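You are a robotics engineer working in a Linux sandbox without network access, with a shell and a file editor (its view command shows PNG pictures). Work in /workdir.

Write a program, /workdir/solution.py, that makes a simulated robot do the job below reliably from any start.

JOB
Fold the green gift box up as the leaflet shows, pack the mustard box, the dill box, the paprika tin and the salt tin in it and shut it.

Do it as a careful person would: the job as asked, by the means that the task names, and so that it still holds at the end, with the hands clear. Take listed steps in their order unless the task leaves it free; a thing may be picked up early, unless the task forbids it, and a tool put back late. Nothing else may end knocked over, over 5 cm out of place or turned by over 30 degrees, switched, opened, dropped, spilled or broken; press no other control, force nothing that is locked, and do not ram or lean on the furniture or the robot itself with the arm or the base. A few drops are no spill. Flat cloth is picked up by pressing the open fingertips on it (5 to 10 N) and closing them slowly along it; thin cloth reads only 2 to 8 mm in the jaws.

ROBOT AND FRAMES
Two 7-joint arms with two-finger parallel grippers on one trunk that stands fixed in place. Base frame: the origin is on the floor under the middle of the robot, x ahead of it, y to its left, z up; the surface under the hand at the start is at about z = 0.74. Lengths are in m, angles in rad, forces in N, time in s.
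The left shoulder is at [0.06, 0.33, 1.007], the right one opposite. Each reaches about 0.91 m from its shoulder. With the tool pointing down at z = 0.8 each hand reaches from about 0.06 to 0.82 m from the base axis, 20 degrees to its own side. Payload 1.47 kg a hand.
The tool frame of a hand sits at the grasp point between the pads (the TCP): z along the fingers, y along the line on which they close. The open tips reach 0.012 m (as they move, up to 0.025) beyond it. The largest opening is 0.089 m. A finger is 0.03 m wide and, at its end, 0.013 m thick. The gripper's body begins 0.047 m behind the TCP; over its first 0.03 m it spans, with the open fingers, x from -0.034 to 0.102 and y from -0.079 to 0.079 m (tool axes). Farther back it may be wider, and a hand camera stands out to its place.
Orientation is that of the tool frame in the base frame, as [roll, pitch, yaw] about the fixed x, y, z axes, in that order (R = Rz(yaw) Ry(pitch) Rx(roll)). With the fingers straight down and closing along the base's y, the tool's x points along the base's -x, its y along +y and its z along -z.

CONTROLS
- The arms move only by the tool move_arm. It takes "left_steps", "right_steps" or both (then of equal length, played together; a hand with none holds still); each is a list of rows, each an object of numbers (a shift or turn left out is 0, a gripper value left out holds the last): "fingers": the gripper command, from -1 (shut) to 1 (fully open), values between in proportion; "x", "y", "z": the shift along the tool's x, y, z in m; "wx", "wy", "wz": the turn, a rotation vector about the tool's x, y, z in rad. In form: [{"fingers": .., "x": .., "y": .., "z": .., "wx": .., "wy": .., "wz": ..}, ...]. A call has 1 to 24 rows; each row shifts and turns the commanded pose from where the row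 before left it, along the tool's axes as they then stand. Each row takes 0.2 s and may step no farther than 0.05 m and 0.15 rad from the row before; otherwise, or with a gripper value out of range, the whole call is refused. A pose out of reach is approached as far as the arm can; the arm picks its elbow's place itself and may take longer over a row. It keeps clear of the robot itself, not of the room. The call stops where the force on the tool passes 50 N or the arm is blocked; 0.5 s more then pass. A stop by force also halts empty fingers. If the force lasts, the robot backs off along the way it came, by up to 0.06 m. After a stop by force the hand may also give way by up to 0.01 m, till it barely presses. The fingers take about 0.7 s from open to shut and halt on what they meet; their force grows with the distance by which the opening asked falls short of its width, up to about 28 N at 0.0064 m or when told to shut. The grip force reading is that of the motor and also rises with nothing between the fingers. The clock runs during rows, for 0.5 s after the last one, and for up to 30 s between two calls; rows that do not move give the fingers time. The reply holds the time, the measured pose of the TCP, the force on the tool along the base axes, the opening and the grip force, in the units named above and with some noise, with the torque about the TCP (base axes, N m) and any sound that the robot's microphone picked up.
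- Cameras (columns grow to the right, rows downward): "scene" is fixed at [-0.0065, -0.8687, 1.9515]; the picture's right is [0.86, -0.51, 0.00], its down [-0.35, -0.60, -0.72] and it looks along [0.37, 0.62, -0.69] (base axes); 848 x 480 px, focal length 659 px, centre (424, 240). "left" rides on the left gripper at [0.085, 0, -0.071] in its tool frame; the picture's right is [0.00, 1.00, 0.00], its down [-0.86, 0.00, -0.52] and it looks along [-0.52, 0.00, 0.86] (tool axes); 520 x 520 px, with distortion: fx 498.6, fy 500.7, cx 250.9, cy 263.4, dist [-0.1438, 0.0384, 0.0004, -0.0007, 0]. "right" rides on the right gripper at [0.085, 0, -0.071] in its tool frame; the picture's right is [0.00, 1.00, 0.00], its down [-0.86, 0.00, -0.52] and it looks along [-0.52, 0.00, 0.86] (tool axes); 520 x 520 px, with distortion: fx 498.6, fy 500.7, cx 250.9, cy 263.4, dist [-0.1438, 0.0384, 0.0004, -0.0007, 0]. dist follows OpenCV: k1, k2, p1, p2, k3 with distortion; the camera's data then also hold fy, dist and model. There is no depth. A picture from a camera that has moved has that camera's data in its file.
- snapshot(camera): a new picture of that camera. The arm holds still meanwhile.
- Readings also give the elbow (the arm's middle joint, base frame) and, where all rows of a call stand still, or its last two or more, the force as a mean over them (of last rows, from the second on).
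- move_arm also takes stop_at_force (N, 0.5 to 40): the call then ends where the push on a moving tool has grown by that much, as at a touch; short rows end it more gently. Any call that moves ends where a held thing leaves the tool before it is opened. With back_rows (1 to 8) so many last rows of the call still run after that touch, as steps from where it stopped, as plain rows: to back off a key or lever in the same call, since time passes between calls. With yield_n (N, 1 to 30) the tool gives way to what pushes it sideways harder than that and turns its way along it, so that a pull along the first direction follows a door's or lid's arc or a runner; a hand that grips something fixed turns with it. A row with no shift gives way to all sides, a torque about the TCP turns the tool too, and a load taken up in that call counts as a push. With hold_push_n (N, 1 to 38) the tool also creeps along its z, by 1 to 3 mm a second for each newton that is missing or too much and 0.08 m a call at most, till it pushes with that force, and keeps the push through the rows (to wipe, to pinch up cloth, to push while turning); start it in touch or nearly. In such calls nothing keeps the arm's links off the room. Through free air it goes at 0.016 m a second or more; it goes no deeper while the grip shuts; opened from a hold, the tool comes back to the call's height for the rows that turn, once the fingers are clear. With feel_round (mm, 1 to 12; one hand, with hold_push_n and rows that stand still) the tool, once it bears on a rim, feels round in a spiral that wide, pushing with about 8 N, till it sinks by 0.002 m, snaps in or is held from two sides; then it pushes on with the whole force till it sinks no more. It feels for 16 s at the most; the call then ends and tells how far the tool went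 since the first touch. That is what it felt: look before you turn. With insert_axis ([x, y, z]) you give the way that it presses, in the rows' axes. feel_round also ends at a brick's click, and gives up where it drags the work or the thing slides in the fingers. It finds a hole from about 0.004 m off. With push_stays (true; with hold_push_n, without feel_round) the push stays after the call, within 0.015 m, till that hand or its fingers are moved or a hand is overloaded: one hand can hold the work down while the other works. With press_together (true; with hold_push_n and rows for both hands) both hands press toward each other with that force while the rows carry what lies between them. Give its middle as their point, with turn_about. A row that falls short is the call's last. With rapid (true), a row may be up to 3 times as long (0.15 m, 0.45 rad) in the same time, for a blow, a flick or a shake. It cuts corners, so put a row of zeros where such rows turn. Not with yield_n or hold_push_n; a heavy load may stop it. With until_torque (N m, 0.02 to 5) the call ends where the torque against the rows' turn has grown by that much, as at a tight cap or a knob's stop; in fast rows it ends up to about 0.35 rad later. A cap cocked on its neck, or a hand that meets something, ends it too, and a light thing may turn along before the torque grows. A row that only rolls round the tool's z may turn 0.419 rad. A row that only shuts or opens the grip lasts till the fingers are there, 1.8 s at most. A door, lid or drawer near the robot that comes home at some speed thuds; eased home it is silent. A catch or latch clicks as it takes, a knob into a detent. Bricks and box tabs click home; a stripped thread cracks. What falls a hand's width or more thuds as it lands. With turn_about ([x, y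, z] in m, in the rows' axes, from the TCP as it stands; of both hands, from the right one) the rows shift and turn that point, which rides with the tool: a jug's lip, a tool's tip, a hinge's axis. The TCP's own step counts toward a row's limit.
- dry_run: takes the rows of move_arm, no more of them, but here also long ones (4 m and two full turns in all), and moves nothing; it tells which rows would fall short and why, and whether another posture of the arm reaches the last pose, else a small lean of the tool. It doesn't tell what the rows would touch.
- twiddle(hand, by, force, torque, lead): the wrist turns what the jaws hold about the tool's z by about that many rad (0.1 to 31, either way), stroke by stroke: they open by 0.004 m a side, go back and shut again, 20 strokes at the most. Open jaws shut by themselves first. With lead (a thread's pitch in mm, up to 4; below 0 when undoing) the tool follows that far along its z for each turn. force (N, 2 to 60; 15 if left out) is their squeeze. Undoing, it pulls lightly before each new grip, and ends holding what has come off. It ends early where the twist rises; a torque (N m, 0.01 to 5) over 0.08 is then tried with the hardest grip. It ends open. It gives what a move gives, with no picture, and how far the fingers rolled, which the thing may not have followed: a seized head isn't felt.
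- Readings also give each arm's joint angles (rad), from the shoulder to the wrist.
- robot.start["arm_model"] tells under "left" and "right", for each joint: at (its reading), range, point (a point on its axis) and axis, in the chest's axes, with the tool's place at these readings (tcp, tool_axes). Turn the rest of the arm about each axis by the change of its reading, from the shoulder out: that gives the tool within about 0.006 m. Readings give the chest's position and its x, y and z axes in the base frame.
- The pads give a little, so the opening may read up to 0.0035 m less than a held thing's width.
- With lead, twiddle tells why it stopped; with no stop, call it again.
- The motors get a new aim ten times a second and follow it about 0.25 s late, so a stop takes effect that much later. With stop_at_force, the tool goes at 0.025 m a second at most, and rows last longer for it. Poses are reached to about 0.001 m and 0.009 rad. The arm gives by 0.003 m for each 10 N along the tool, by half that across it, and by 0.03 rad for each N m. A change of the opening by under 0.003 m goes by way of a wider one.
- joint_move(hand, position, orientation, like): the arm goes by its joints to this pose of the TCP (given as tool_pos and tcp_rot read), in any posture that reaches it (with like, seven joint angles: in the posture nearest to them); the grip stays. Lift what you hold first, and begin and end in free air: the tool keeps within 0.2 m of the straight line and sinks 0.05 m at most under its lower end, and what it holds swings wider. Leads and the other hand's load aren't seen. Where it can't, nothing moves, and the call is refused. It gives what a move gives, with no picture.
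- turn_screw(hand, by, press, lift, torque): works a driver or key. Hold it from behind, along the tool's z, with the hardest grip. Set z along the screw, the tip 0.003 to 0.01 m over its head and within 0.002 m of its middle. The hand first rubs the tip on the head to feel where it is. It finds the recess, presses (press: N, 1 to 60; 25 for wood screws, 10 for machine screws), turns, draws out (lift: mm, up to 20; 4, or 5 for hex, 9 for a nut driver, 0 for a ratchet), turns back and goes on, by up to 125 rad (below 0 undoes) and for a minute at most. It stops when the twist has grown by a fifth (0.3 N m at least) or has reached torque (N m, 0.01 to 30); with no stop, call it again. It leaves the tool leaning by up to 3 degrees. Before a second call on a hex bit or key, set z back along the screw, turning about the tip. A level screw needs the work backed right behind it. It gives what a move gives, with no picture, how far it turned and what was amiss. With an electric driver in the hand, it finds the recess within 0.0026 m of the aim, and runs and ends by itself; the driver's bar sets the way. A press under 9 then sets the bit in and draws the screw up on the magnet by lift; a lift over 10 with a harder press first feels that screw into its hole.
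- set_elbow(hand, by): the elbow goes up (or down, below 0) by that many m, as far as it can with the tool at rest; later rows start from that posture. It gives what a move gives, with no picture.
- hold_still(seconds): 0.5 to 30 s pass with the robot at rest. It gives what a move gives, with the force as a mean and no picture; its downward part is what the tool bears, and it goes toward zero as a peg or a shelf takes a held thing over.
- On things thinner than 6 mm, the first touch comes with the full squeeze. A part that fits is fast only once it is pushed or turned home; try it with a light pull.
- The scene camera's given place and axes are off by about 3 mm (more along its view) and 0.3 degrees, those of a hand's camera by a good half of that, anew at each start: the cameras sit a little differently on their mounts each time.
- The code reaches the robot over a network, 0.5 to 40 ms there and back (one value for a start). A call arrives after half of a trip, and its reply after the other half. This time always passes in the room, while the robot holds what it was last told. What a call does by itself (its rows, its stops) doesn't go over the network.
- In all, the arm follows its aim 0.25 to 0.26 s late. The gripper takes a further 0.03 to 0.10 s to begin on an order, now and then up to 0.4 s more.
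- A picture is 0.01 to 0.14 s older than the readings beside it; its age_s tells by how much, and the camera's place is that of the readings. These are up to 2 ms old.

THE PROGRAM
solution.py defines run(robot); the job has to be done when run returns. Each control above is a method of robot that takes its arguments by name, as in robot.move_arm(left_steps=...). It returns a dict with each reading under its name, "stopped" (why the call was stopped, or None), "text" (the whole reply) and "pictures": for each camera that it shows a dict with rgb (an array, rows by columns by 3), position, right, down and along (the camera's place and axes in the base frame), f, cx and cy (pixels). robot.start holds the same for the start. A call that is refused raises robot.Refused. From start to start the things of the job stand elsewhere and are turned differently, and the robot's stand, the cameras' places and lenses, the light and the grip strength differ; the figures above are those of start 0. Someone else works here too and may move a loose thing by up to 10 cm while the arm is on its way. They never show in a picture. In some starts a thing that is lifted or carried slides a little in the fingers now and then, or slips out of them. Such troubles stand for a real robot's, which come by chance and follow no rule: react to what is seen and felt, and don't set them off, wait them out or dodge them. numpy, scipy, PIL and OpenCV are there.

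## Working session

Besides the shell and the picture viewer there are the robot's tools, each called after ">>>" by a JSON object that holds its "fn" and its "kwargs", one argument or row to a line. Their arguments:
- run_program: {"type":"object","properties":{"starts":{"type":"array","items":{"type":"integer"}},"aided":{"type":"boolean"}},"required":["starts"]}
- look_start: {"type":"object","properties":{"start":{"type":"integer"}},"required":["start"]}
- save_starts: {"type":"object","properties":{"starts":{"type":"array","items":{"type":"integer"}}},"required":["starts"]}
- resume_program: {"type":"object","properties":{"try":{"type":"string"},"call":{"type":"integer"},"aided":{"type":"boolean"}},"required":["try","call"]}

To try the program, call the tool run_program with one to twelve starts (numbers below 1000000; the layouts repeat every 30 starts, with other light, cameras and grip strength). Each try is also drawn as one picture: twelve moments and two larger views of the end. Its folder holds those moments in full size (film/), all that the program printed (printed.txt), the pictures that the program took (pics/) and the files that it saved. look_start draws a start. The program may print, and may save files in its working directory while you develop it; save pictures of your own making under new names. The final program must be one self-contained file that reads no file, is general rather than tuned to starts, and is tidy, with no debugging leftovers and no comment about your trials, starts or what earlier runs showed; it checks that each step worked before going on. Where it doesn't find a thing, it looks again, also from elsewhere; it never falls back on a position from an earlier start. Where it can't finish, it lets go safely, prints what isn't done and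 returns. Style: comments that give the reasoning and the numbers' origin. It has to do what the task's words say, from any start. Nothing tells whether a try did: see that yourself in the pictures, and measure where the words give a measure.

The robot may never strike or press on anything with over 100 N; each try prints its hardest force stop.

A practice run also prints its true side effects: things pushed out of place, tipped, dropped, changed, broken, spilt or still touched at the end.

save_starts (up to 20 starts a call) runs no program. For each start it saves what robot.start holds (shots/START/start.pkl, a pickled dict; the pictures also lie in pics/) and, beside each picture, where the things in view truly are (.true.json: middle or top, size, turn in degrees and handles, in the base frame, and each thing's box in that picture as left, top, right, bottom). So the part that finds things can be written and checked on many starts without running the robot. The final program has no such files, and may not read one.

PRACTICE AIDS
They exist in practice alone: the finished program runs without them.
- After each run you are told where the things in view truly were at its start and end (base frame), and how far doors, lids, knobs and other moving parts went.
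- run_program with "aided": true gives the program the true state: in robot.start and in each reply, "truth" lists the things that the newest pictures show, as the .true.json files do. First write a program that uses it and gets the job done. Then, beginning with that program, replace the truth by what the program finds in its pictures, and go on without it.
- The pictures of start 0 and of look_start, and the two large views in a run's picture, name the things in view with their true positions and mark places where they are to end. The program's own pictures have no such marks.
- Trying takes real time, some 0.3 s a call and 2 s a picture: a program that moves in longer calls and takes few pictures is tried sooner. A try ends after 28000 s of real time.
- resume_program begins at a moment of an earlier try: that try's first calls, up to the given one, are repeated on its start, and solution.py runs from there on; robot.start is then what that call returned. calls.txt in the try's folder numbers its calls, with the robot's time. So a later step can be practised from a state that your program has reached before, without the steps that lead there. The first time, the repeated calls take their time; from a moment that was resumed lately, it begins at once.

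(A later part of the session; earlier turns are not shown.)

```bash
cd /workdir; sed -n 400,750p src/e_steps.py; cat src/f_job.py
```

```text
    def paths(self, box):
        flap = self.flap(box)
        return [(OTHER[self.hand], [self.floor_holder(box)]),
                (self.hand, [flap.beside(0), flap.on(100, 15, 55), flap.on(100, 94, 55), flap.on(160, 38, 55)])]

    def act(self):
        arms, hand, flap = self.arms, self.hand, self.flap(self.box)
        self.hold_down(self.floor_holder(self.box), -22 * UP)
        self.scene.reach(hand, flap.beside(12))
        self.get_under(flap, 5)
        arms.move(hand, [flap.on(100, a, 55) for a in (25, 38, 50, 62, 74, 85, 94)], 12)
        arms.move(hand, [flap.on(100, a, 55) for a in (75, 55, 38)] + [flap.on(160, 38, 55)], 25)
        self.expect({("outer", self.side): 50})
        self.scene.busy.discard(hand)


class RollSide(Step):
    """One finger pushes the flap over the ears and down inside, while the other backs the outer
    wall; then they pinch the two walls together and the tabs click into the floor."""

    def __init__(self, scene, side):
        super().__init__(scene, side)
        self.name = f"roll the {self.hand} side wall over the ears"
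        self.outer, self.strip, self.inner = ((name, side) for name in ("outer", "strip", "inner"))
        self.least, self.disturbed = {self.outer: 80}, (self.inner,)
        self.clicked = False

    def pose(self, box, u, w, lean=20, opening=56):
        """Astride the side wall, with the edge of the inner pad at (u, w); v keeps the camera off the lid."""
        across = self.side * U * cos(lean) - UP * sin(lean)
        return box.pose(vec(self.side * u, -22, w) + across * opening / 2, leaning(self.side * U, lean), V, opening)

    def paths(self, box):
        poses = [backed(self.pose(box, 222, 55), 60), self.pose(box, 48, 58, 17, 59), self.pose(box, 90, 27, -2, 11),
                 self.pose(box, 93, 110, 0, 0)]
        return [(OTHER[self.hand], [self.floor_holder(box)]), (self.hand, poses)]

    def follow(self, places, speed):
        poses = [self.pose(self.box, *place) for place in places]
        # The fingers answer a row sooner than the arm does.
        openings = [None] + [pose.opening for pose in poses]
        self.arms.move(self.hand, [pose._replace(opening=opening) for pose, opening in zip(poses + poses[-1:], openings)], speed)

    def roll(self):
        hand, box = self.hand, self.box
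        if box.folds.get(self.inner, 0) < 40:
            self.scene.reach(hand, self.pose(box, 222, 55), 60)
            self.follow([(160, 85), (108, 88), (72, 92)], 10)
            self.follow([(54, 80), (48, 65, 20, 62)], 10)
        else:       # it has been rolled before and has sprung back, curled
            self.scene.reach(hand, self.pose(box, 110, 100, 45, 89), 60)
            self.follow([(60, 103, 45, 89), (45, 85, 30, 75), (48, 65, 20, 62)], 10)
        # The inner pad follows the inner wall's arc, as a finger that slid along it would curl.
        self.follow([(48, 58, 17, 59), (49, 51, 14, 55), (52, 43, 10, 51)], 15)
        self.follow([(57, 35, 7, 46), (63, 29, 3, 40)], 15)
        self.arms.wait(4)       # the wall's top takes a set here; its spring helps the tabs into their slots
        self.follow([(70, 24, 0, 33), (76, 22, -1, 27), (82, 24, -1, 21)], 15)

    def act(self):
        arms, hand, clicks = self.arms, self.hand, self.arms.clicks
        self.hold_down(self.floor_holder(self.box), -22 * UP)
        self.roll()
        self.expect({self.outer: 90, self.strip: 81, self.inner: 98})
        for _ in range(2):
            if arms.clicks == clicks:
                # The tabs are over their slots only while the three layers (10 mm) lie close together.
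                # The pinch is light, so that the pads can slide down and drag the inner wall along.
                self.follow([(86, 28, 0, 16), (89, 32, 0, 12)], 15)
                arms.grip(hand, 8)
                arms.touch(hand, shifted(arms.aim[hand], -15 * UP), 24)
                arms.grip(hand, 16)
        arms.grip(hand, 50)
        self.scene.withdraw(hand, 70)
        if arms.clicks == clicks:       # tabs that are only just in their slots go home with a push on the wall's top
            self.scene.reach(hand, self.pose(self.box, 94, 70, 0, 0), 30)
            arms.touch(hand, self.pose(self.box, 94, 57, 0, 0), 15)
            self.scene.withdraw(hand)
        self.clicked |= arms.clicks > clicks

    def done(self):
        standing = super().done()
        if standing:
            self.expect({"front": 89, "back": 91, self.inner: 98})      # the ears now hold those walls upright
        elif self.box.folds.get(self.inner, 0) > 40:
            self.expect({self.strip: 50, self.inner: 65})       # green on green, so only its curl is seen, not how much
        else:
            self.expect({self.strip: 0})
        return standing and self.clicked


class Pack(Step):
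    """The lid's wings will reach down along both sides, so the spices go in the middle: the two
    boxes side by side, and a tin on each."""

    # (lean, way of the camera in the box). With the camera towards the lid, the hand has to lean away from it.
    HOLDS = ((18, 1), (0, -1), (-12, -1), (28, 1))

    def __init__(self, scene, spice, side):
        super().__init__(scene, 1)
        self.name, self.spice_name, self.spice = f"pack the {spice}", spice, SPICES[spice]
        self.slot = vec(33 * side, 2, CARD + SPICE_HEIGHT * (1.5 if self.spice.round else 0.5))
        # Down at the floor, the outer finger's knuckle clears the side wall only if the hand tilts inwards.
        self.inwards = 0 if self.spice.round else -12 * side

    def grip(self, middle, heading, lean, opening):
        """The fingers astride the spice with the camera towards the heading, their lowest corner 5 mm above
        its foot. They lean about the line on which they close, so the pads lie flat all the same."""
        x = vec(cos(heading), sin(heading), 0)
        R = axes(leaning(-x, lean), x)
        tip = middle + UP * (5 - SPICE_HEIGHT / 2 + FACE * abs(sin(lean)))
        return Pose(tip - R[:, 2] * tip_length(self.spice.width), R, opening)

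    def set_down(self, box, lean, camera):
        middle = box.to_base(self.slot)
        pose = self.grip(middle, box.yaw + 90 * camera, lean, self.spice.width)
        return swung(pose, pose.R.T @ (middle - pose.p), box.R @ V, self.inwards)

    def paths(self, box):
        pose = self.set_down(box, *self.HOLDS[0])
        return [("right", [pose, shifted(pose, 85 * UP), self.grip(box.to_base((-60, 0, 90)), box.yaw + 90, 18, 46)])]

    def gap(self, pose):
        """How far a hand that reaches for the spice keeps from all else."""
        scene, h, t = self.scene, pose.opening / 2, tip_length(pose.opening)
        tips = np.array([(*(pose.p + pose.R @ (x, s * (h + 6), t - 6)), 6) for x in (-9, 9) for s in (-1, 1)])
        spices = [Block(vec(x, y, TABLE), turn(UP, yaw), vec(*SPICES[name].outline.max(0), SPICE_TOP - TABLE))
                  for name, (x, y, yaw) in scene.spices.items() if name != self.spice_name]
        walls = card_blocks(self.box, [name for name in PANELS if name != "floor"])
        return min(gap_between(tips, scene.rim()), gap_to_blocks(tips, spices + walls),
                   gap_to_blocks(hand_balls(pose), walls + scene.obstacles()[:1]))

    def plan(self):
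        """The easiest way to take the spice such that it can be put down level: (pose, lean, camera)."""
        scene, chain = self.scene, self.arms.chains["right"]
        x, y, yaw = scene.spices[self.spice_name]
        ways = []
        for lean, camera in self.HOLDS:
            effort = scene.effort("right", [self.set_down(self.box, lean, camera)])
            for heading in range(0, 360, 20) if self.spice.round else (yaw, yaw + 180):
                pose = self.grip(vec(x, y, SPICE_TOP - SPICE_HEIGHT / 2), heading, lean, self.spice.width + 18)
                gap = self.gap(pose)
                q = chain.solve(pose) if gap > -3 and effort < math.inf else None
                if q is not None:
                    ways.append((effort + chain.strain(q) + 0.1 * max(0, 6 - gap) + 0.01 * abs(lean), pose, lean, camera))
        if not ways:
            raise Failed(f"the {self.spice_name} cannot be got at")
        return min(ways, key=lambda way: way[0])[1:]

    def take(self):
        scene, arms, name = self.scene, self.arms, self.spice_name
        for _ in range(4):
            if name not in scene.spices:
                scene.find_spices([name], arms.tip("right")[:2])
            thought = scene.spices[name]
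            pose, lean, camera = self.plan()
            scene.go("right", backed(pose, 65))
            # A last look from close by, as the spice may have been moved meanwhile.
            seen = search_spice(scene.picture("right"), self.spice, SPICE_TOP, thought, 25)
            if seen is None:
                del scene.spices[name]
                continue
            scene.spices[name] = seen
            if np.linalg.norm((seen - thought)[:2]) < 8 and (self.spice.round or abs(sin(seen[2] - thought[2])) < sin(8)):
                break
        else:
            raise Failed(f"the {name} does not stay where it was seen")
        pose = shifted(pose, (seen - thought) * [1, 1, 0])
        if not self.spice.round:
            pose = swung(pose, vec(0, 0, tip_length(self.spice.width)), UP, wrap(2 * (seen[2] - thought[2])) / 2)
        scene.busy.add("right")
        arms.move("right", [backed(pose, 30)], 25)
        del scene.spices[name]
        if arms.touch("right", pose, 6) and arms.pose("right").p[2] > pose.p[2] + 5:
            raise Failed(f"the fingers have met something above the {name}")
        if abs(arms.grip("right", 0) - self.spice.width) > 4:
            raise Failed(f"the {name} is not in the fingers")
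        return lean, camera

    def act(self):
        scene, arms = self.scene, self.arms
        lean, camera = self.take()
        taken_at = arms.aim["right"]._replace(opening=0)
        pose = self.set_down(self.box, lean, camera)._replace(opening=0)
        # It is carried with its foot just 15 mm above the walls, so that it would not fall far.
        lifted = shifted(taken_at, 75 * UP)
        arms.move("right", [lifted], 20, holding=True)
        scene.go("right", shifted(pose, UP * (88 - self.slot[2])), holding=True)
        if box_moved(scene.picture("right"), self.box):
            scene.go("right", lifted, holding=True)
            self.put_down(taken_at)
            raise Failed("the box is no longer where it was")
        self.put_down(pose)

    def put_down(self, pose):
        arms = self.arms
        arms.move("right", [shifted(pose, 12 * UP)], 20, holding=True)
        arms.touch("right", shifted(pose, -6 * UP))
        arms.grip("right", self.spice.width + 9)
        arms.move("right", [shifted(arms.aim["right"], by * UP) for by in (20, 85)], 20)
        self.scene.busy.discard("right")

    def done(self):
        picture = self.scene.survey("right")
        slot = self.box.to_base(self.slot)
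        return search_spice(picture, self.spice, slot[2] + SPICE_HEIGHT / 2, slot, 12) is not None


def on_lid(slope, along, inside=0.0, tuck=None):
    """A point `along` the lid from its hinge or, with the tuck flap's angle, along that from its crease."""
    point = vec(0, HALF_V, CARD / 2 + WALL)
    if tuck is not None:
        point, slope = on_lid(slope, LID), slope + tuck
    return point + along * vec(0, cos(slope), sin(slope)) + inside * vec(0, -sin(slope), cos(slope))


class BendLidFlaps(Step):
    """The box is too light to be worked against, so one hand always holds the lid while the other bends."""

    name = "bend the lid's wings and tuck flap"
    yaws = (-90, -97, -83)
    least = {("wing", -1): 80, ("wing", 1): 80, "tuck": 40}
    disturbed = ("lid",)
    tilt = 30

    def at_wing(self, box, side, slope, past, inside, opening):
        """The hand comes from the side, astride the lid's plane, its tips `past` mm beyond the wing's
        crease; the inner pad is `inside` mm before that plane."""
        along = vec(0, cos(slope), sin(slope))
        point = on_lid(slope, 66, inside - opening / 2) + side * U * (WING_U + past)
        return box.pose(point, -side * U * cos(15) - along * sin(15), -along, opening)

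    def at_tuck(self, box, angle, off=0):
        """Shut fingers behind the tuck flap of the upright lid."""
        point = on_lid(90, 42, -CARD / 2 - off, angle) - 15 * U
        return box.pose(point, leaning(-V, 0.7 * max(0, angle - 70)), V, 0, (-FACE, 0))

    def paths(self, box):
        right = [backed(self.at_wing(box, 1, 58, -12, 30, 60), 75), self.at_wing(box, 1, 90, -25, 28, 38),
                 self.at_wing(box, 1, 130, -25, 5, 7), backed(self.at_wing(box, 1, 103, -25, 62, 89), 110)]
        left = [backed(self.at_wing(box, -1, 90, 38, -22, 38), 40), self.at_wing(box, -1, 90, -25, 28, 38)]
        return [("right", right), ("left", left), ("left", [backed(self.at_tuck(box, 0, 12), 50), self.at_tuck(box, 110)])]

    def fold_wing(self, side):
        """Ends with wing and lid pinched together, so that this hand now holds the lid."""
        hand = HAND_AT[side]
        way = [(38, -22, 38), (38, 10, 38), (30, 24, 38), (15, 30, 38), (0, 30, 38), (-25, 28, 38), (-25, 23, 29),
               (-25, 17.5, 19), (-25, 9.5, 11)]
        poses = [self.at_wing(self.box, side, 90, *place) for place in way]
        self.scene.reach(hand, poses[0], 40)
        self.arms.move(hand, poses[1:], 8)
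        self.arms.move(hand, [self.holding_lid(side, 90)] * 2)
        self.expect({("wing", side): 172})

    def holding_lid(self, side, slope):
        return self.at_wing(self.box, side, slope, -25, 5, 7)._replace(opening=0)

    def leave_lid(self, side, slope):
        """Only the inner finger opens, and far enough for the wing to spring back past it."""
        hand = HAND_AT[side]
        self.arms.move(hand, [self.at_wing(self.box, side, slope, -25, inside, opening)
                              for inside, opening in ((16, 20), (32, 42), (48, 66), (62, 89))], 20)
        self.expect({("wing", side): 104})
        self.scene.withdraw(hand, 110)

    def act(self):
        scene, arms, box = self.scene, self.arms, self.box
        wall = box.folds["back"]
        slope = wall + box.folds["lid"]
        scene.reach("right", self.at_wing(box, 1, slope, -12, 0, 0)._replace(opening=60), 75)
        self.pinch("right")
        arms.move("right", [self.at_wing(box, 1, a, -12, 0, 0) for a in np.linspace(slope, 90, 5)], 15, holding=True)
        self.expect({"lid": 90 - wall})
        self.fold_wing(-1)
        arms.grip("right", 38)
        scene.withdraw("right", 85)
        self.fold_wing(1)
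        self.leave_lid(-1, 90)
        # The tuck flap is bent no further than needed: its spring against the front wall keeps the lid shut.
        scene.reach("left", self.at_tuck(box, 0, 12))
        arms.move("left", [self.at_tuck(box, a) for a in range(0, 111, 10)], 10)
        arms.wait(4)
        arms.move("left", [self.at_tuck(box, a) for a in (90, 70, 50, 35)], 20)
        self.expect({"tuck": 60})
        scene.withdraw("left", 90)
        scene.park("left")
        # A bow forward takes the backward set out of the lid's hinge.
        arms.move("right", [self.holding_lid(1, a) for a in range(90, 131, 10)], 15, holding=True)
        arms.wait(4)
        arms.move("right", [self.holding_lid(1, a) for a in (120, 110, 103)], 15, holding=True)
        self.expect({"lid": 97 - wall})
        self.leave_lid(1, 103)


class ShutLid(Step):
    """The front finger curls the tuck flap in behind the front wall while the back finger takes
    the lid down. The other hand stands behind the box, which would else slide away."""

    name = "shut the lid"
    yaws = BendLidFlaps.yaws
    least = {"lid": 84, "tuck": 80, ("wing", -1): 80, ("wing", 1): 80}
    tilt = 30
    along = 0       # both hands work this far to the right of the middle, where that is easier to reach

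    def backstop(self, box, off=0):
        towards = U * cos(25) + V * sin(25)
        return box.pose((self.along, HALF_V + 2 + off, 40), leaning(towards, 45), np.cross(UP, towards), 0, (-FACE, 0))

    def astride(self, box, point, lean, opening, finger):
        """The fingers close along v and lean to the front; the edge of the front (-1) or back (1) pad is at the point."""
        across = V * cos(lean) + UP * sin(lean)
        return box.pose(point + self.along * U - finger * across * opening / 2, leaning(-V, lean), -U, opening)

    def on_tuck(self, box, slope, tuck, lean, off=0):
        """The front pad's edge on the tuck flap. From a slope of about 128 on, the back pad's edge bears on the lid."""
        span = 44
        along = span * sin(lean + 180 - slope) / sin(tuck) - CARD / 2 * sin(tuck / 2) / cos(tuck / 2)
        return self.astride(box, on_lid(slope, min(along, 34), -CARD / 2 - off, tuck), lean, span, -1)

    def on_top(self, box, slope, lean=0, opening=89):
        return self.astride(box, on_lid(slope, 62, -CARD / 2), lean, opening, 1)

    def paths(self, box):
        poses = [backed(self.on_tuck(box, 97, 60, 0, 12), 50), self.on_tuck(box, 158, 113, 20), self.on_top(box, 180)]
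        return [(OTHER[self.hand], [backed(self.backstop(box, 8), 50), self.backstop(box)]), (self.hand, poses)]

    def suits(self, box, strain, spare):
        for most, self.along in itertools.product(sorted({EASY, strain}), (0, 30, 55)):
            if super().suits(box, most, spare):
                return True
        return False

    def act(self):
        scene, arms, box, hand, other = self.scene, self.arms, self.box, self.hand, OTHER[self.hand]
        slope, tuck = box.folds["back"] + box.folds["lid"], box.folds["tuck"]
        scene.reach(other, self.backstop(box, 8))
        arms.move(other, [self.backstop(box)])
        scene.reach(hand, self.on_tuck(box, slope, tuck, 0, 12))
        # The tuck flap's tip passes the front wall's top at a slope of 150, 16 mm inside it, and is 30 mm down at 169.
        way = ((100, 63, 0), (120, 78, 0), (128, 87, 2), (135, 97, 6), (141, 107, 10), (146, 116, 14), (150, 120, 17),
               (154, 118, 19), (158, 113, 20), (162, 108, 18), (166, 104, 13), (169, 101, 8))
        arms.move(hand, [self.on_tuck(box, max(a, slope + 3), b, lean) for a, b, lean in way], 7)
        arms.move(hand, [self.on_top(box, *place) for place in ((169, 8, 56), (170, 4, 72), (171,), (175,))], 8)
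        arms.touch(hand, self.on_top(box, 184), 6)
        self.expect({"lid": 90, "tuck": 89, ("wing", -1): 103, ("wing", 1): 103})
        scene.withdraw(hand, 80)
        arms.move(other, [self.backstop(box, 8), backed(self.backstop(box, 8), 50)])
        scene.busy.discard(other)


# ---------------------------------------------------------------------------
# The job: each step is given a place where both hands can do it, is done, is
# checked, and is tried again if need be.
# ---------------------------------------------------------------------------

def best_place(scene, steps):
    """The box at the place that suits the first step, and as many as may be of those after it."""
    def suited(box):
        return len(list(itertools.takewhile(lambda step: step.suits(box, EASY, 10), steps)))

    # The box stays near the table's edge and in the middle between the arms, as far as the tray allows.
    yaws = steps[0].yaws
    places = sorted(itertools.product((95, 75), range(60, 400, 20), yaws),
                    key=lambda place: abs(place[1] - 140) + 6 * abs(place[2] - yaws[0]) - 2 * place[0])
    boxes = [scene.box.at(scene.edge + x, y, scene.box.yaw + wrap(yaw - scene.box.yaw)) for x, y, yaw in places]
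    best, most = None, 0
    for box in boxes:
        count = suited(box)
        if count > most:
            best, most = box, count
        if most == len(steps):
            break
    best = best or next((box for box in boxes if steps[0].suits(box, DOABLE, 5)), None)
    if best is None:
        raise Failed("there is no place on the table where the hands can do it")
    return best


def way_round_tray(scene, goal):
    """The box at short intervals on its way to the goal. It is turned as far to the left of the goal as needed."""
    least = min(12, scene.tray_gap(scene.box) - 1)
    for y in np.arange(goal.y, 460, 20):
        way = [scene.box]
        for place in (vec(goal.x, y, scene.box.yaw), vec(goal.x, y, goal.yaw), vec(goal.x, goal.y, goal.yaw)):
            start = vec(way[-1].x, way[-1].y, way[-1].yaw)
            n = math.ceil(max(abs(place[2] - start[2]) / 6, np.linalg.norm((place - start)[:2]) / 20))
            way += [goal.at(*between) for between in np.linspace(start, place, n + 1)[1:]]
        if min(map(scene.tray_gap, way)) >= least:
            return way
    raise Failed("there is no way for the box past the tray")


def slide_box(scene, steps):
    """Takes the box by its front wall and slides it to a place that suits the next steps."""
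    def grips(camera):
        return [box.pose((0, -HALF_V, 30), -UP, camera * U, 0) for box in way]

    scene.let_go()
    way = way_round_tray(scene, best_place(scene, steps))
    effort, hand, camera = min((scene.effort(hand, grips(camera)), hand, camera) for hand in OTHER for camera in (-1, 1))
    if effort == math.inf:
        raise Failed("neither hand can slide the box to its place")
    scene.reach(hand, grips(camera)[0]._replace(opening=45), 60)
    steps[0].pinch(hand)
    scene.arms.move(hand, grips(camera), holding=True)
    scene.box = way[-1]
    scene.arms.grip(hand, 45)
    scene.withdraw(hand)
    scene.survey(hand)


def carry_out(scene, steps):
    """Does the first of the steps."""
    step, trouble = steps[0], None
    for _ in range(4):
        try:
            if not step.suits(scene.box, DOABLE, 0):
                slide_box(scene, steps)
                if not step.suits(scene.box, DOABLE, 0):
                    raise Failed("the box has not come to lie where it was to")
            step.act()
            trouble = Failed("it did not come out as it should")
        except Failed as failure:
            trouble = failure
            scene.let_go()
        if step.done():
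            return
    raise trouble


def run(robot):
    scene = Scene(robot)
    steps = [RaiseFront(scene, 1), LiftBack(scene, -1), CreaseBack(scene, -1), FoldEars(scene, -1), FoldEars(scene, 1),
             LiftSide(scene, 1), RollSide(scene, 1), LiftSide(scene, -1), RollSide(scene, -1),
             *(Pack(scene, name, side) for name, side in zip(SPICES, (-1, 1, 1, -1))),
             BendLidFlaps(scene, 1), ShutLid(scene, -1)]
    try:
        scene.find_blank()
        scene.find_tray()
        while steps:
            carry_out(scene, steps)
            steps.pop(0)
        print("The box is folded, packed and shut.")
    except (Failed, robot.Refused) as trouble:
        print(f"Stopped, as {trouble}. Not done: {', '.join(step.name for step in steps)}.")
    try:
        scene.let_go()
        for hand in OTHER:
            scene.park(hand)
    except (Failed, robot.Refused) as trouble:
        print(f"The hands are not quite out of the way, as {trouble}.")
```

```bash
cd /workdir; cat src/c_vision.py
```

```text
# ---------------------------------------------------------------------------
# Seeing. A thing is found by its colour, and then measured by fitting the
# silhouette of its known shape to the pictures.
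# ---------------------------------------------------------------------------

AGREED = 0.7        # a silhouette that fits agrees to 0.9 or more, a wrong one to about 0.3


def ramp(values, no, yes):
    """0 at `no` and beyond, 1 at `yes` and beyond."""
    return np.clip((values - no) / (yes - no), 0, 1)


def square(size):
    return np.ones((size, size), np.uint8)


def filled(shape, polygons):
    image = np.zeros(shape, np.uint8)
    for polygon in polygons:
        cv2.fillPoly(image, [np.round(16 * polygon).astype(np.int32)], 1, shift=4)
    return np.float32(image)


class Picture:
    """A picture without its lens distortion. Its colours are kept as logarithms of ratios,
    which shadows and the exposure leave alone."""

    def __init__(self, data, robot_balls, shift):
        self.R = np.array([data["right"], data["down"], data["along"]])
        self.place = 1000 * np.array(data["position"]) + shift @ self.R
        self.K = np.array([[data["f"], 0, data["cx"]], [0, data.get("fy", data["f"]), data["cy"]], [0, 0, 1]])
        rgb = cv2.undistort(np.float32(data["rgb"]), self.K, np.array(data.get("dist", np.zeros(5)), float))
        self.rgb = cv2.GaussianBlur(rgb, (0, 0), 0.7)
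        red, green, blue = cv2.split(np.log(self.rgb + 4))
        self.red_green, self.green_blue, self.light = red - green, green - blue, (red + green + blue) / 3
        self.seen = np.ones(red.shape, np.float32)      # 0 where the robot is in the way
        for ball in robot_balls:
            depth = (ball[:3] - self.place) @ self.R[2]
            if depth > 1.6 * ball[3]:
                middle = self.pixels(ball[:3]).round().astype(int).tolist()
                cv2.circle(self.seen, middle, round(1.5 * ball[3] * data["f"] / depth), 0, -1)

    def pixels(self, points):
        seen_from_here = (np.asarray(points) - self.place) @ self.R.T @ self.K.T
        return seen_from_here[..., :2] / np.maximum(seen_from_here[..., 2:], 5)

    def middle(self, z):
        """Where the line of sight meets a level plane."""
        return self.place + self.R[2] * (z - self.place[2]) / self.R[2, 2]

    def silhouette(self, faces):
        return filled(self.seen.shape, map(self.pixels, faces))


class Map:
    """A level plane from above: 1 where some picture shows the colour, -1 where none does,
    0 where nothing is seen. Unless told otherwise, it covers all that the arms can reach."""

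    def __init__(self, pictures, colour, z, middle=(620, 25), half=(380, 775), cell=3.0):
        self.cell = cell
        self.x, self.y = np.meshgrid(*(np.arange(m - h, m + h, cell) for m, h in zip(middle, half)))
        layers = []
        for picture in pictures:
            where = np.float32(picture.pixels(np.dstack([self.x, self.y, np.full(self.x.shape, z)])))
            image = np.where(picture.seen > 0, cv2.GaussianBlur(colour(picture), (0, 0), 1), np.float32("nan"))
            layers.append(cv2.remap(image, where, None, cv2.INTER_NEAREST, borderValue=math.nan))
        self.values = np.nan_to_num(2 * np.fmax.reduce(layers) - 1)

    def drawn(self, outlines, yaw, reach):
        """The outlines, turned by the yaw, as cells round the middle of a square of that reach."""
        half, fine = math.ceil(reach / self.cell), 3
        to_cells = turn(UP, yaw)[:2, :2].T * fine / self.cell
        size = 2 * half + 1
        image = filled((fine * size,) * 2, (outline[:, :2] @ to_cells + fine * half + 1 for outline in outlines))
        return cv2.resize(image, (size, size), interpolation=cv2.INTER_AREA)

    def weighed(self, weights):
        return cv2.filter2D(self.values, -1, weights, borderType=cv2.BORDER_CONSTANT)

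    def best(self, scores_at, yaws):
        """The best score, and its place (x, y, yaw)."""
        found = []
        for yaw in yaws:
            scores = scores_at(yaw)
            cell = scores.argmax()
            found.append((scores.flat[cell], vec(self.x.flat[cell], self.y.flat[cell], yaw)))
        return max(found, key=lambda item: item[0])

    def search(self, outlines, yaws):
        """The place at which a shape covers most of the colour and has least of it round about."""
        reach = max(np.linalg.norm(outline[:, :2], axis=1).max() for outline in outlines) + 5 * self.cell

        def scores_at(yaw):
            shape = self.drawn(outlines, yaw, reach)
            return self.weighed(2 * shape - cv2.dilate(shape, square(9)))

        return self.best(scores_at, yaws)[1]


class Fit:
    """Fits a shape to pictures. `faces(values, picture)` gives its faces for the values that are sought."""

    def __init__(self, pictures, colour, faces):
        self.views = [(picture, colour(picture)) for picture in pictures]
        self.faces = faces

    def misfit(self, values, blur):
        """Where silhouette and colour differ, blurred over that many pixels. Its square is an area in pixels."""
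        parts = []
        for picture, colour in self.views:
            differing = (picture.silhouette(self.faces(values, picture)) - colour) * picture.seen
            small = cv2.resize(differing, None, fx=1 / blur, fy=1 / blur, interpolation=cv2.INTER_AREA)
            parts.append(blur * cv2.GaussianBlur(small, (0, 0), 1).ravel())
        return np.concatenate(parts)

    def wrong_area(self, values):
        return float(np.square(self.misfit(values, 4)).sum())

    def refine(self, guess, steps, blurs):
        """Gauss-Newton from coarse to fine. A value's step moves its edge by about a pixel.
        A faint pull towards the guess keeps those values in place that the pictures don't show."""
        values, pull = np.array(guess, float), 0.02
        for blur in blurs:
            moves = np.diag(steps) * blur / 2
            for _ in range(6):
                J = np.array([self.misfit(values + move, blur) - self.misfit(values - move, blur) for move in moves]) / blur
                change = np.linalg.solve(J @ J.T + (pull + 2 / blur) * np.eye(len(values)),
                                         -J @ self.misfit(values, blur) - pull * (values - guess) / steps)
                values += np.clip(change, -3 * blur, 3 * blur) * steps
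                if np.abs(change).max() < 0.1 * blur:
                    break
        return values

    def agreement(self, values):
        """1 if all along the outline the colour is inside and not outside, 0 if the two don't differ."""
        good, length = 0.0, 0.0
        for picture, colour in self.views:
            shape = cv2.morphologyEx(picture.silhouette(self.faces(values, picture)), cv2.MORPH_CLOSE, square(7))
            inside = cv2.erode(shape, square(7)) - cv2.erode(shape, square(11))
            outside = cv2.dilate(shape, square(11)) - cv2.dilate(shape, square(7))
            good += ((inside * (colour > 0.5) + outside * (colour < 0.5)) * picture.seen).sum()
            length += ((inside + outside) * picture.seen).sum()
        return 2 * good / length - 1 if length > 400 else 0.0


# The card.

def card_colour(picture):
    """Red against green is about -0.4 on the card, 0 on grey things and 0.3 on the wood."""
    card = np.float32((picture.red_green < -0.13) & (picture.green_blue > -0.04))
    # A threshold moves a blurred edge towards its darker side. Along the outline, the card's share
    # of each pixel is therefore taken from where the pixel lies between its neighbours.
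    near = cv2.getStructuringElement(cv2.MORPH_ELLIPSE, (9, 9))
    green = picture.rgb[..., 1] - picture.rgb[..., 0]
    share = (green - cv2.erode(green, near)) / (cv2.morphologyEx(green, cv2.MORPH_GRADIENT, near) + 1e-3)
    return np.where(cv2.morphologyEx(card, cv2.MORPH_GRADIENT, near) > 0, ramp(share, 0.2, 0.8), card)


def card_faces(box, eye):
    """The side of each panel that is turned to the eye. The cut edges are brown and don't count."""
    faces = []
    for name, (R, t) in box.frames().items():
        outline = np.array(PANELS[name].outline)
        w = CARD if (eye - t) @ R[:, 2] > CARD / 2 else 0.0
        faces.append(np.c_[outline, np.full(len(outline), w)] @ R.T + t)
    return faces


PLACE_STEPS = [0.8, 0.8, 0.3]       # mm, mm, degrees: about a pixel each, seen from 0.4 m


def box_fit(pictures, box, creases=()):
    """The fit of the box's place and of these creases, the values to begin with, and the box for given values."""
    def box_of(values):
        return box.at(*values[:3]).folded(dict(zip(creases, values[3:])))

    fit = Fit(pictures, card_colour, lambda values, picture: card_faces(box_of(values), picture.place))
    return fit, vec(box.x, box.y, box.yaw, *(box.folds.get(name, 0.0) for name in creases)), box_of


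def measure_box(pictures, box, creases=()):
    """The box as the pictures show it, if it is roughly where it is thought to be; else None."""
    fit, values, box_of = box_fit(pictures, box)
    fit, values, box_of = box_fit(pictures, box_of(fit.refine(values, PLACE_STEPS, (16, 8))), creases)
    # A crease may be far from where it is thought to be; another angle has to fit clearly better.
    for i in range(3, len(values)):
        others = [np.r_[values[:i], angle, values[i + 1:]] for angle in range(-50, 111, 10)]
        panel = list(PANELS).index(creases[i - 3])
        others = [other for other in others if card_faces(box_of(other), UP)[panel][:, 2].min() > TABLE - 3]
        best = min(others, key=fit.wrong_area, default=values)
        if fit.wrong_area(best) < fit.wrong_area(values) - 250:
            values = best
    values = fit.refine(values, PLACE_STEPS + [0.6] * len(creases), (8, 4, 2))
    return box_of(values) if fit.agreement(values) > AGREED else None


def search_box(pictures, box, yaws, creases=()):
    """The box wherever the pictures show it, or None."""
    place = Map(pictures, card_colour, TABLE + CARD).search(card_faces(box.at(0, 0, 0), 2000 * UP), yaws)
    return measure_box(pictures, box.at(*place), creases)


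def box_moved(picture, box):
    """Whether a picture from close by fits a box that lies 2 to 10 cm off clearly better."""
    fit, values, _ = box_fit([picture], box)
    shifts = [r * vec(cos(a), sin(a), 0) for r in (20, 40, 70, 100) for a in range(0, 360, 30)]
    return min(fit.wrong_area(values + shift) for shift in shifts) < 0.5 * fit.wrong_area(values) - 2000


def calibrated(pictures, cameras, box):
    """The flat blank, and how far each camera is from its given place (along its own axes).

    That error is about 2 mm and turns with the hand, so views with different headings show it."""
    def faces(values, picture):
        shift = values[3:].reshape(-1, 3)[list(OTHER).index(cameras[pictures.index(picture)])]
        return [face - shift @ picture.R for face in card_faces(box.at(*values[:3]), picture.place)]

    fit = Fit(pictures, card_colour, faces)
    values = fit.refine(np.r_[box.x, box.y, box.yaw, np.zeros(6)], PLACE_STEPS + [0.8, 0.8, 2.0] * 2, (8, 4, 2))
    if fit.agreement(values) < AGREED or np.abs(values[3:].reshape(-1, 3)[:, :2]).max() > 7:
        return None     # the blank was moved between the pictures
    return box.at(*values[:3]), dict(zip(OTHER, values[3:].reshape(-1, 3)))


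# The table and the tray.

def wood_colour(picture):
    """Red against blue is 0.65 or more on the wood, and 0.4 at most on the tray and the floor."""
    return ramp(picture.red_green + picture.green_blue, 0.45, 0.62) * ramp(picture.green_blue - picture.red_green, 0.45, 0.3)


def table_edge(pictures):
    """The x of the table's front edge. Card may jut out over it and tells nothing."""
    wood, card = Map(pictures, wood_colour, TABLE), Map(pictures, card_colour, TABLE)
    wood_beyond = np.cumsum((wood.values * (card.values < 0)).sum(axis=0)[::-1])
    return wood.x[0, ::-1][wood_beyond.argmax()]


def rectangle(length, width):
    return np.array([(-1, -1), (1, -1), (1, 1), (-1, 1)]) * (length / 2, width / 2)


TRAY_SIZE = (270.0, 170.0, 12.0)
TRAY_FLOOR = 4.0


def search_tray(pictures, near):
    """The tray's place: the rectangle round the spices that is not wood."""
    view = Map(pictures, lambda picture: 1 - wood_colour(picture), TABLE + TRAY_SIZE[2], near, (200, 200))
    return view.search([rectangle(*TRAY_SIZE[:2])], range(0, 180, 3))


# The spices. Each is 18 mm high and has a white label in the middle of its coloured top.
# The ramps reach from a white thing to the colour; glare leaves about half of that.

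def mustard_colour(picture):
    return ramp(picture.green_blue - picture.red_green, 0.1, 0.5) * (picture.red_green > 0)


def dill_colour(picture):
    return ramp(picture.green_blue, 0.1, -0.3)


def paprika_colour(picture):
    return ramp(picture.red_green - picture.green_blue, 0.0, 0.5)


def salt_colour(picture):
    grey = ramp(np.abs(picture.red_green) + np.abs(picture.green_blue), 0.6, 0.4)
    return grey * ramp(cv2.dilate(picture.light, square(81)) - picture.light, 0.3, 1.3)     # darker than its label


Spice = namedtuple("Spice", "colour outline label width round")
SPICE_HEIGHT = 18.0
SPICE_TOP = TABLE + TRAY_FLOOR + SPICE_HEIGHT
SPICE_BOX = rectangle(66, 42), rectangle(56, 16), 42.0, False
SPICE_TIN = np.array([(23 * cos(a), 23 * sin(a)) for a in range(0, 360, 15)]), rectangle(29, 11), 46.0, True
SPICES = {"mustard box": Spice(mustard_colour, *SPICE_BOX), "dill box": Spice(dill_colour, *SPICE_BOX),
          "paprika tin": Spice(paprika_colour, *SPICE_TIN), "salt tin": Spice(salt_colour, *SPICE_TIN)}


def search_spice(picture, spice, top, near, reach):
    """The place (x, y, yaw) of a spice whose top is at this height, within reach of a spot; or None.

    The top must have more of the colour than both its label and its surroundings."""
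    view = Map([picture], spice.colour, top, near[:2], (reach + 45,) * 2, 1.5)

    def scores_at(yaw):
        label, face, wider = (view.drawn([outline], yaw, 55) for outline in (spice.label, spice.outline, 1.35 * spice.outline))
        on_label, on_face, round_about = (view.weighed(part / part.sum()) for part in (label, face - label, wider - face))
        return np.sqrt(np.maximum(on_face - on_label, 0) * np.maximum(on_face - round_about, 0))

    score, place = view.best(scores_at, range(0, 180, 15))
    score, place = view.best(scores_at, np.arange(-8, 9, 2) + place[2])
    return place if score > 0.7 else None     # a spice scores 0.9 to 1.6, other things 0.5 at most
```

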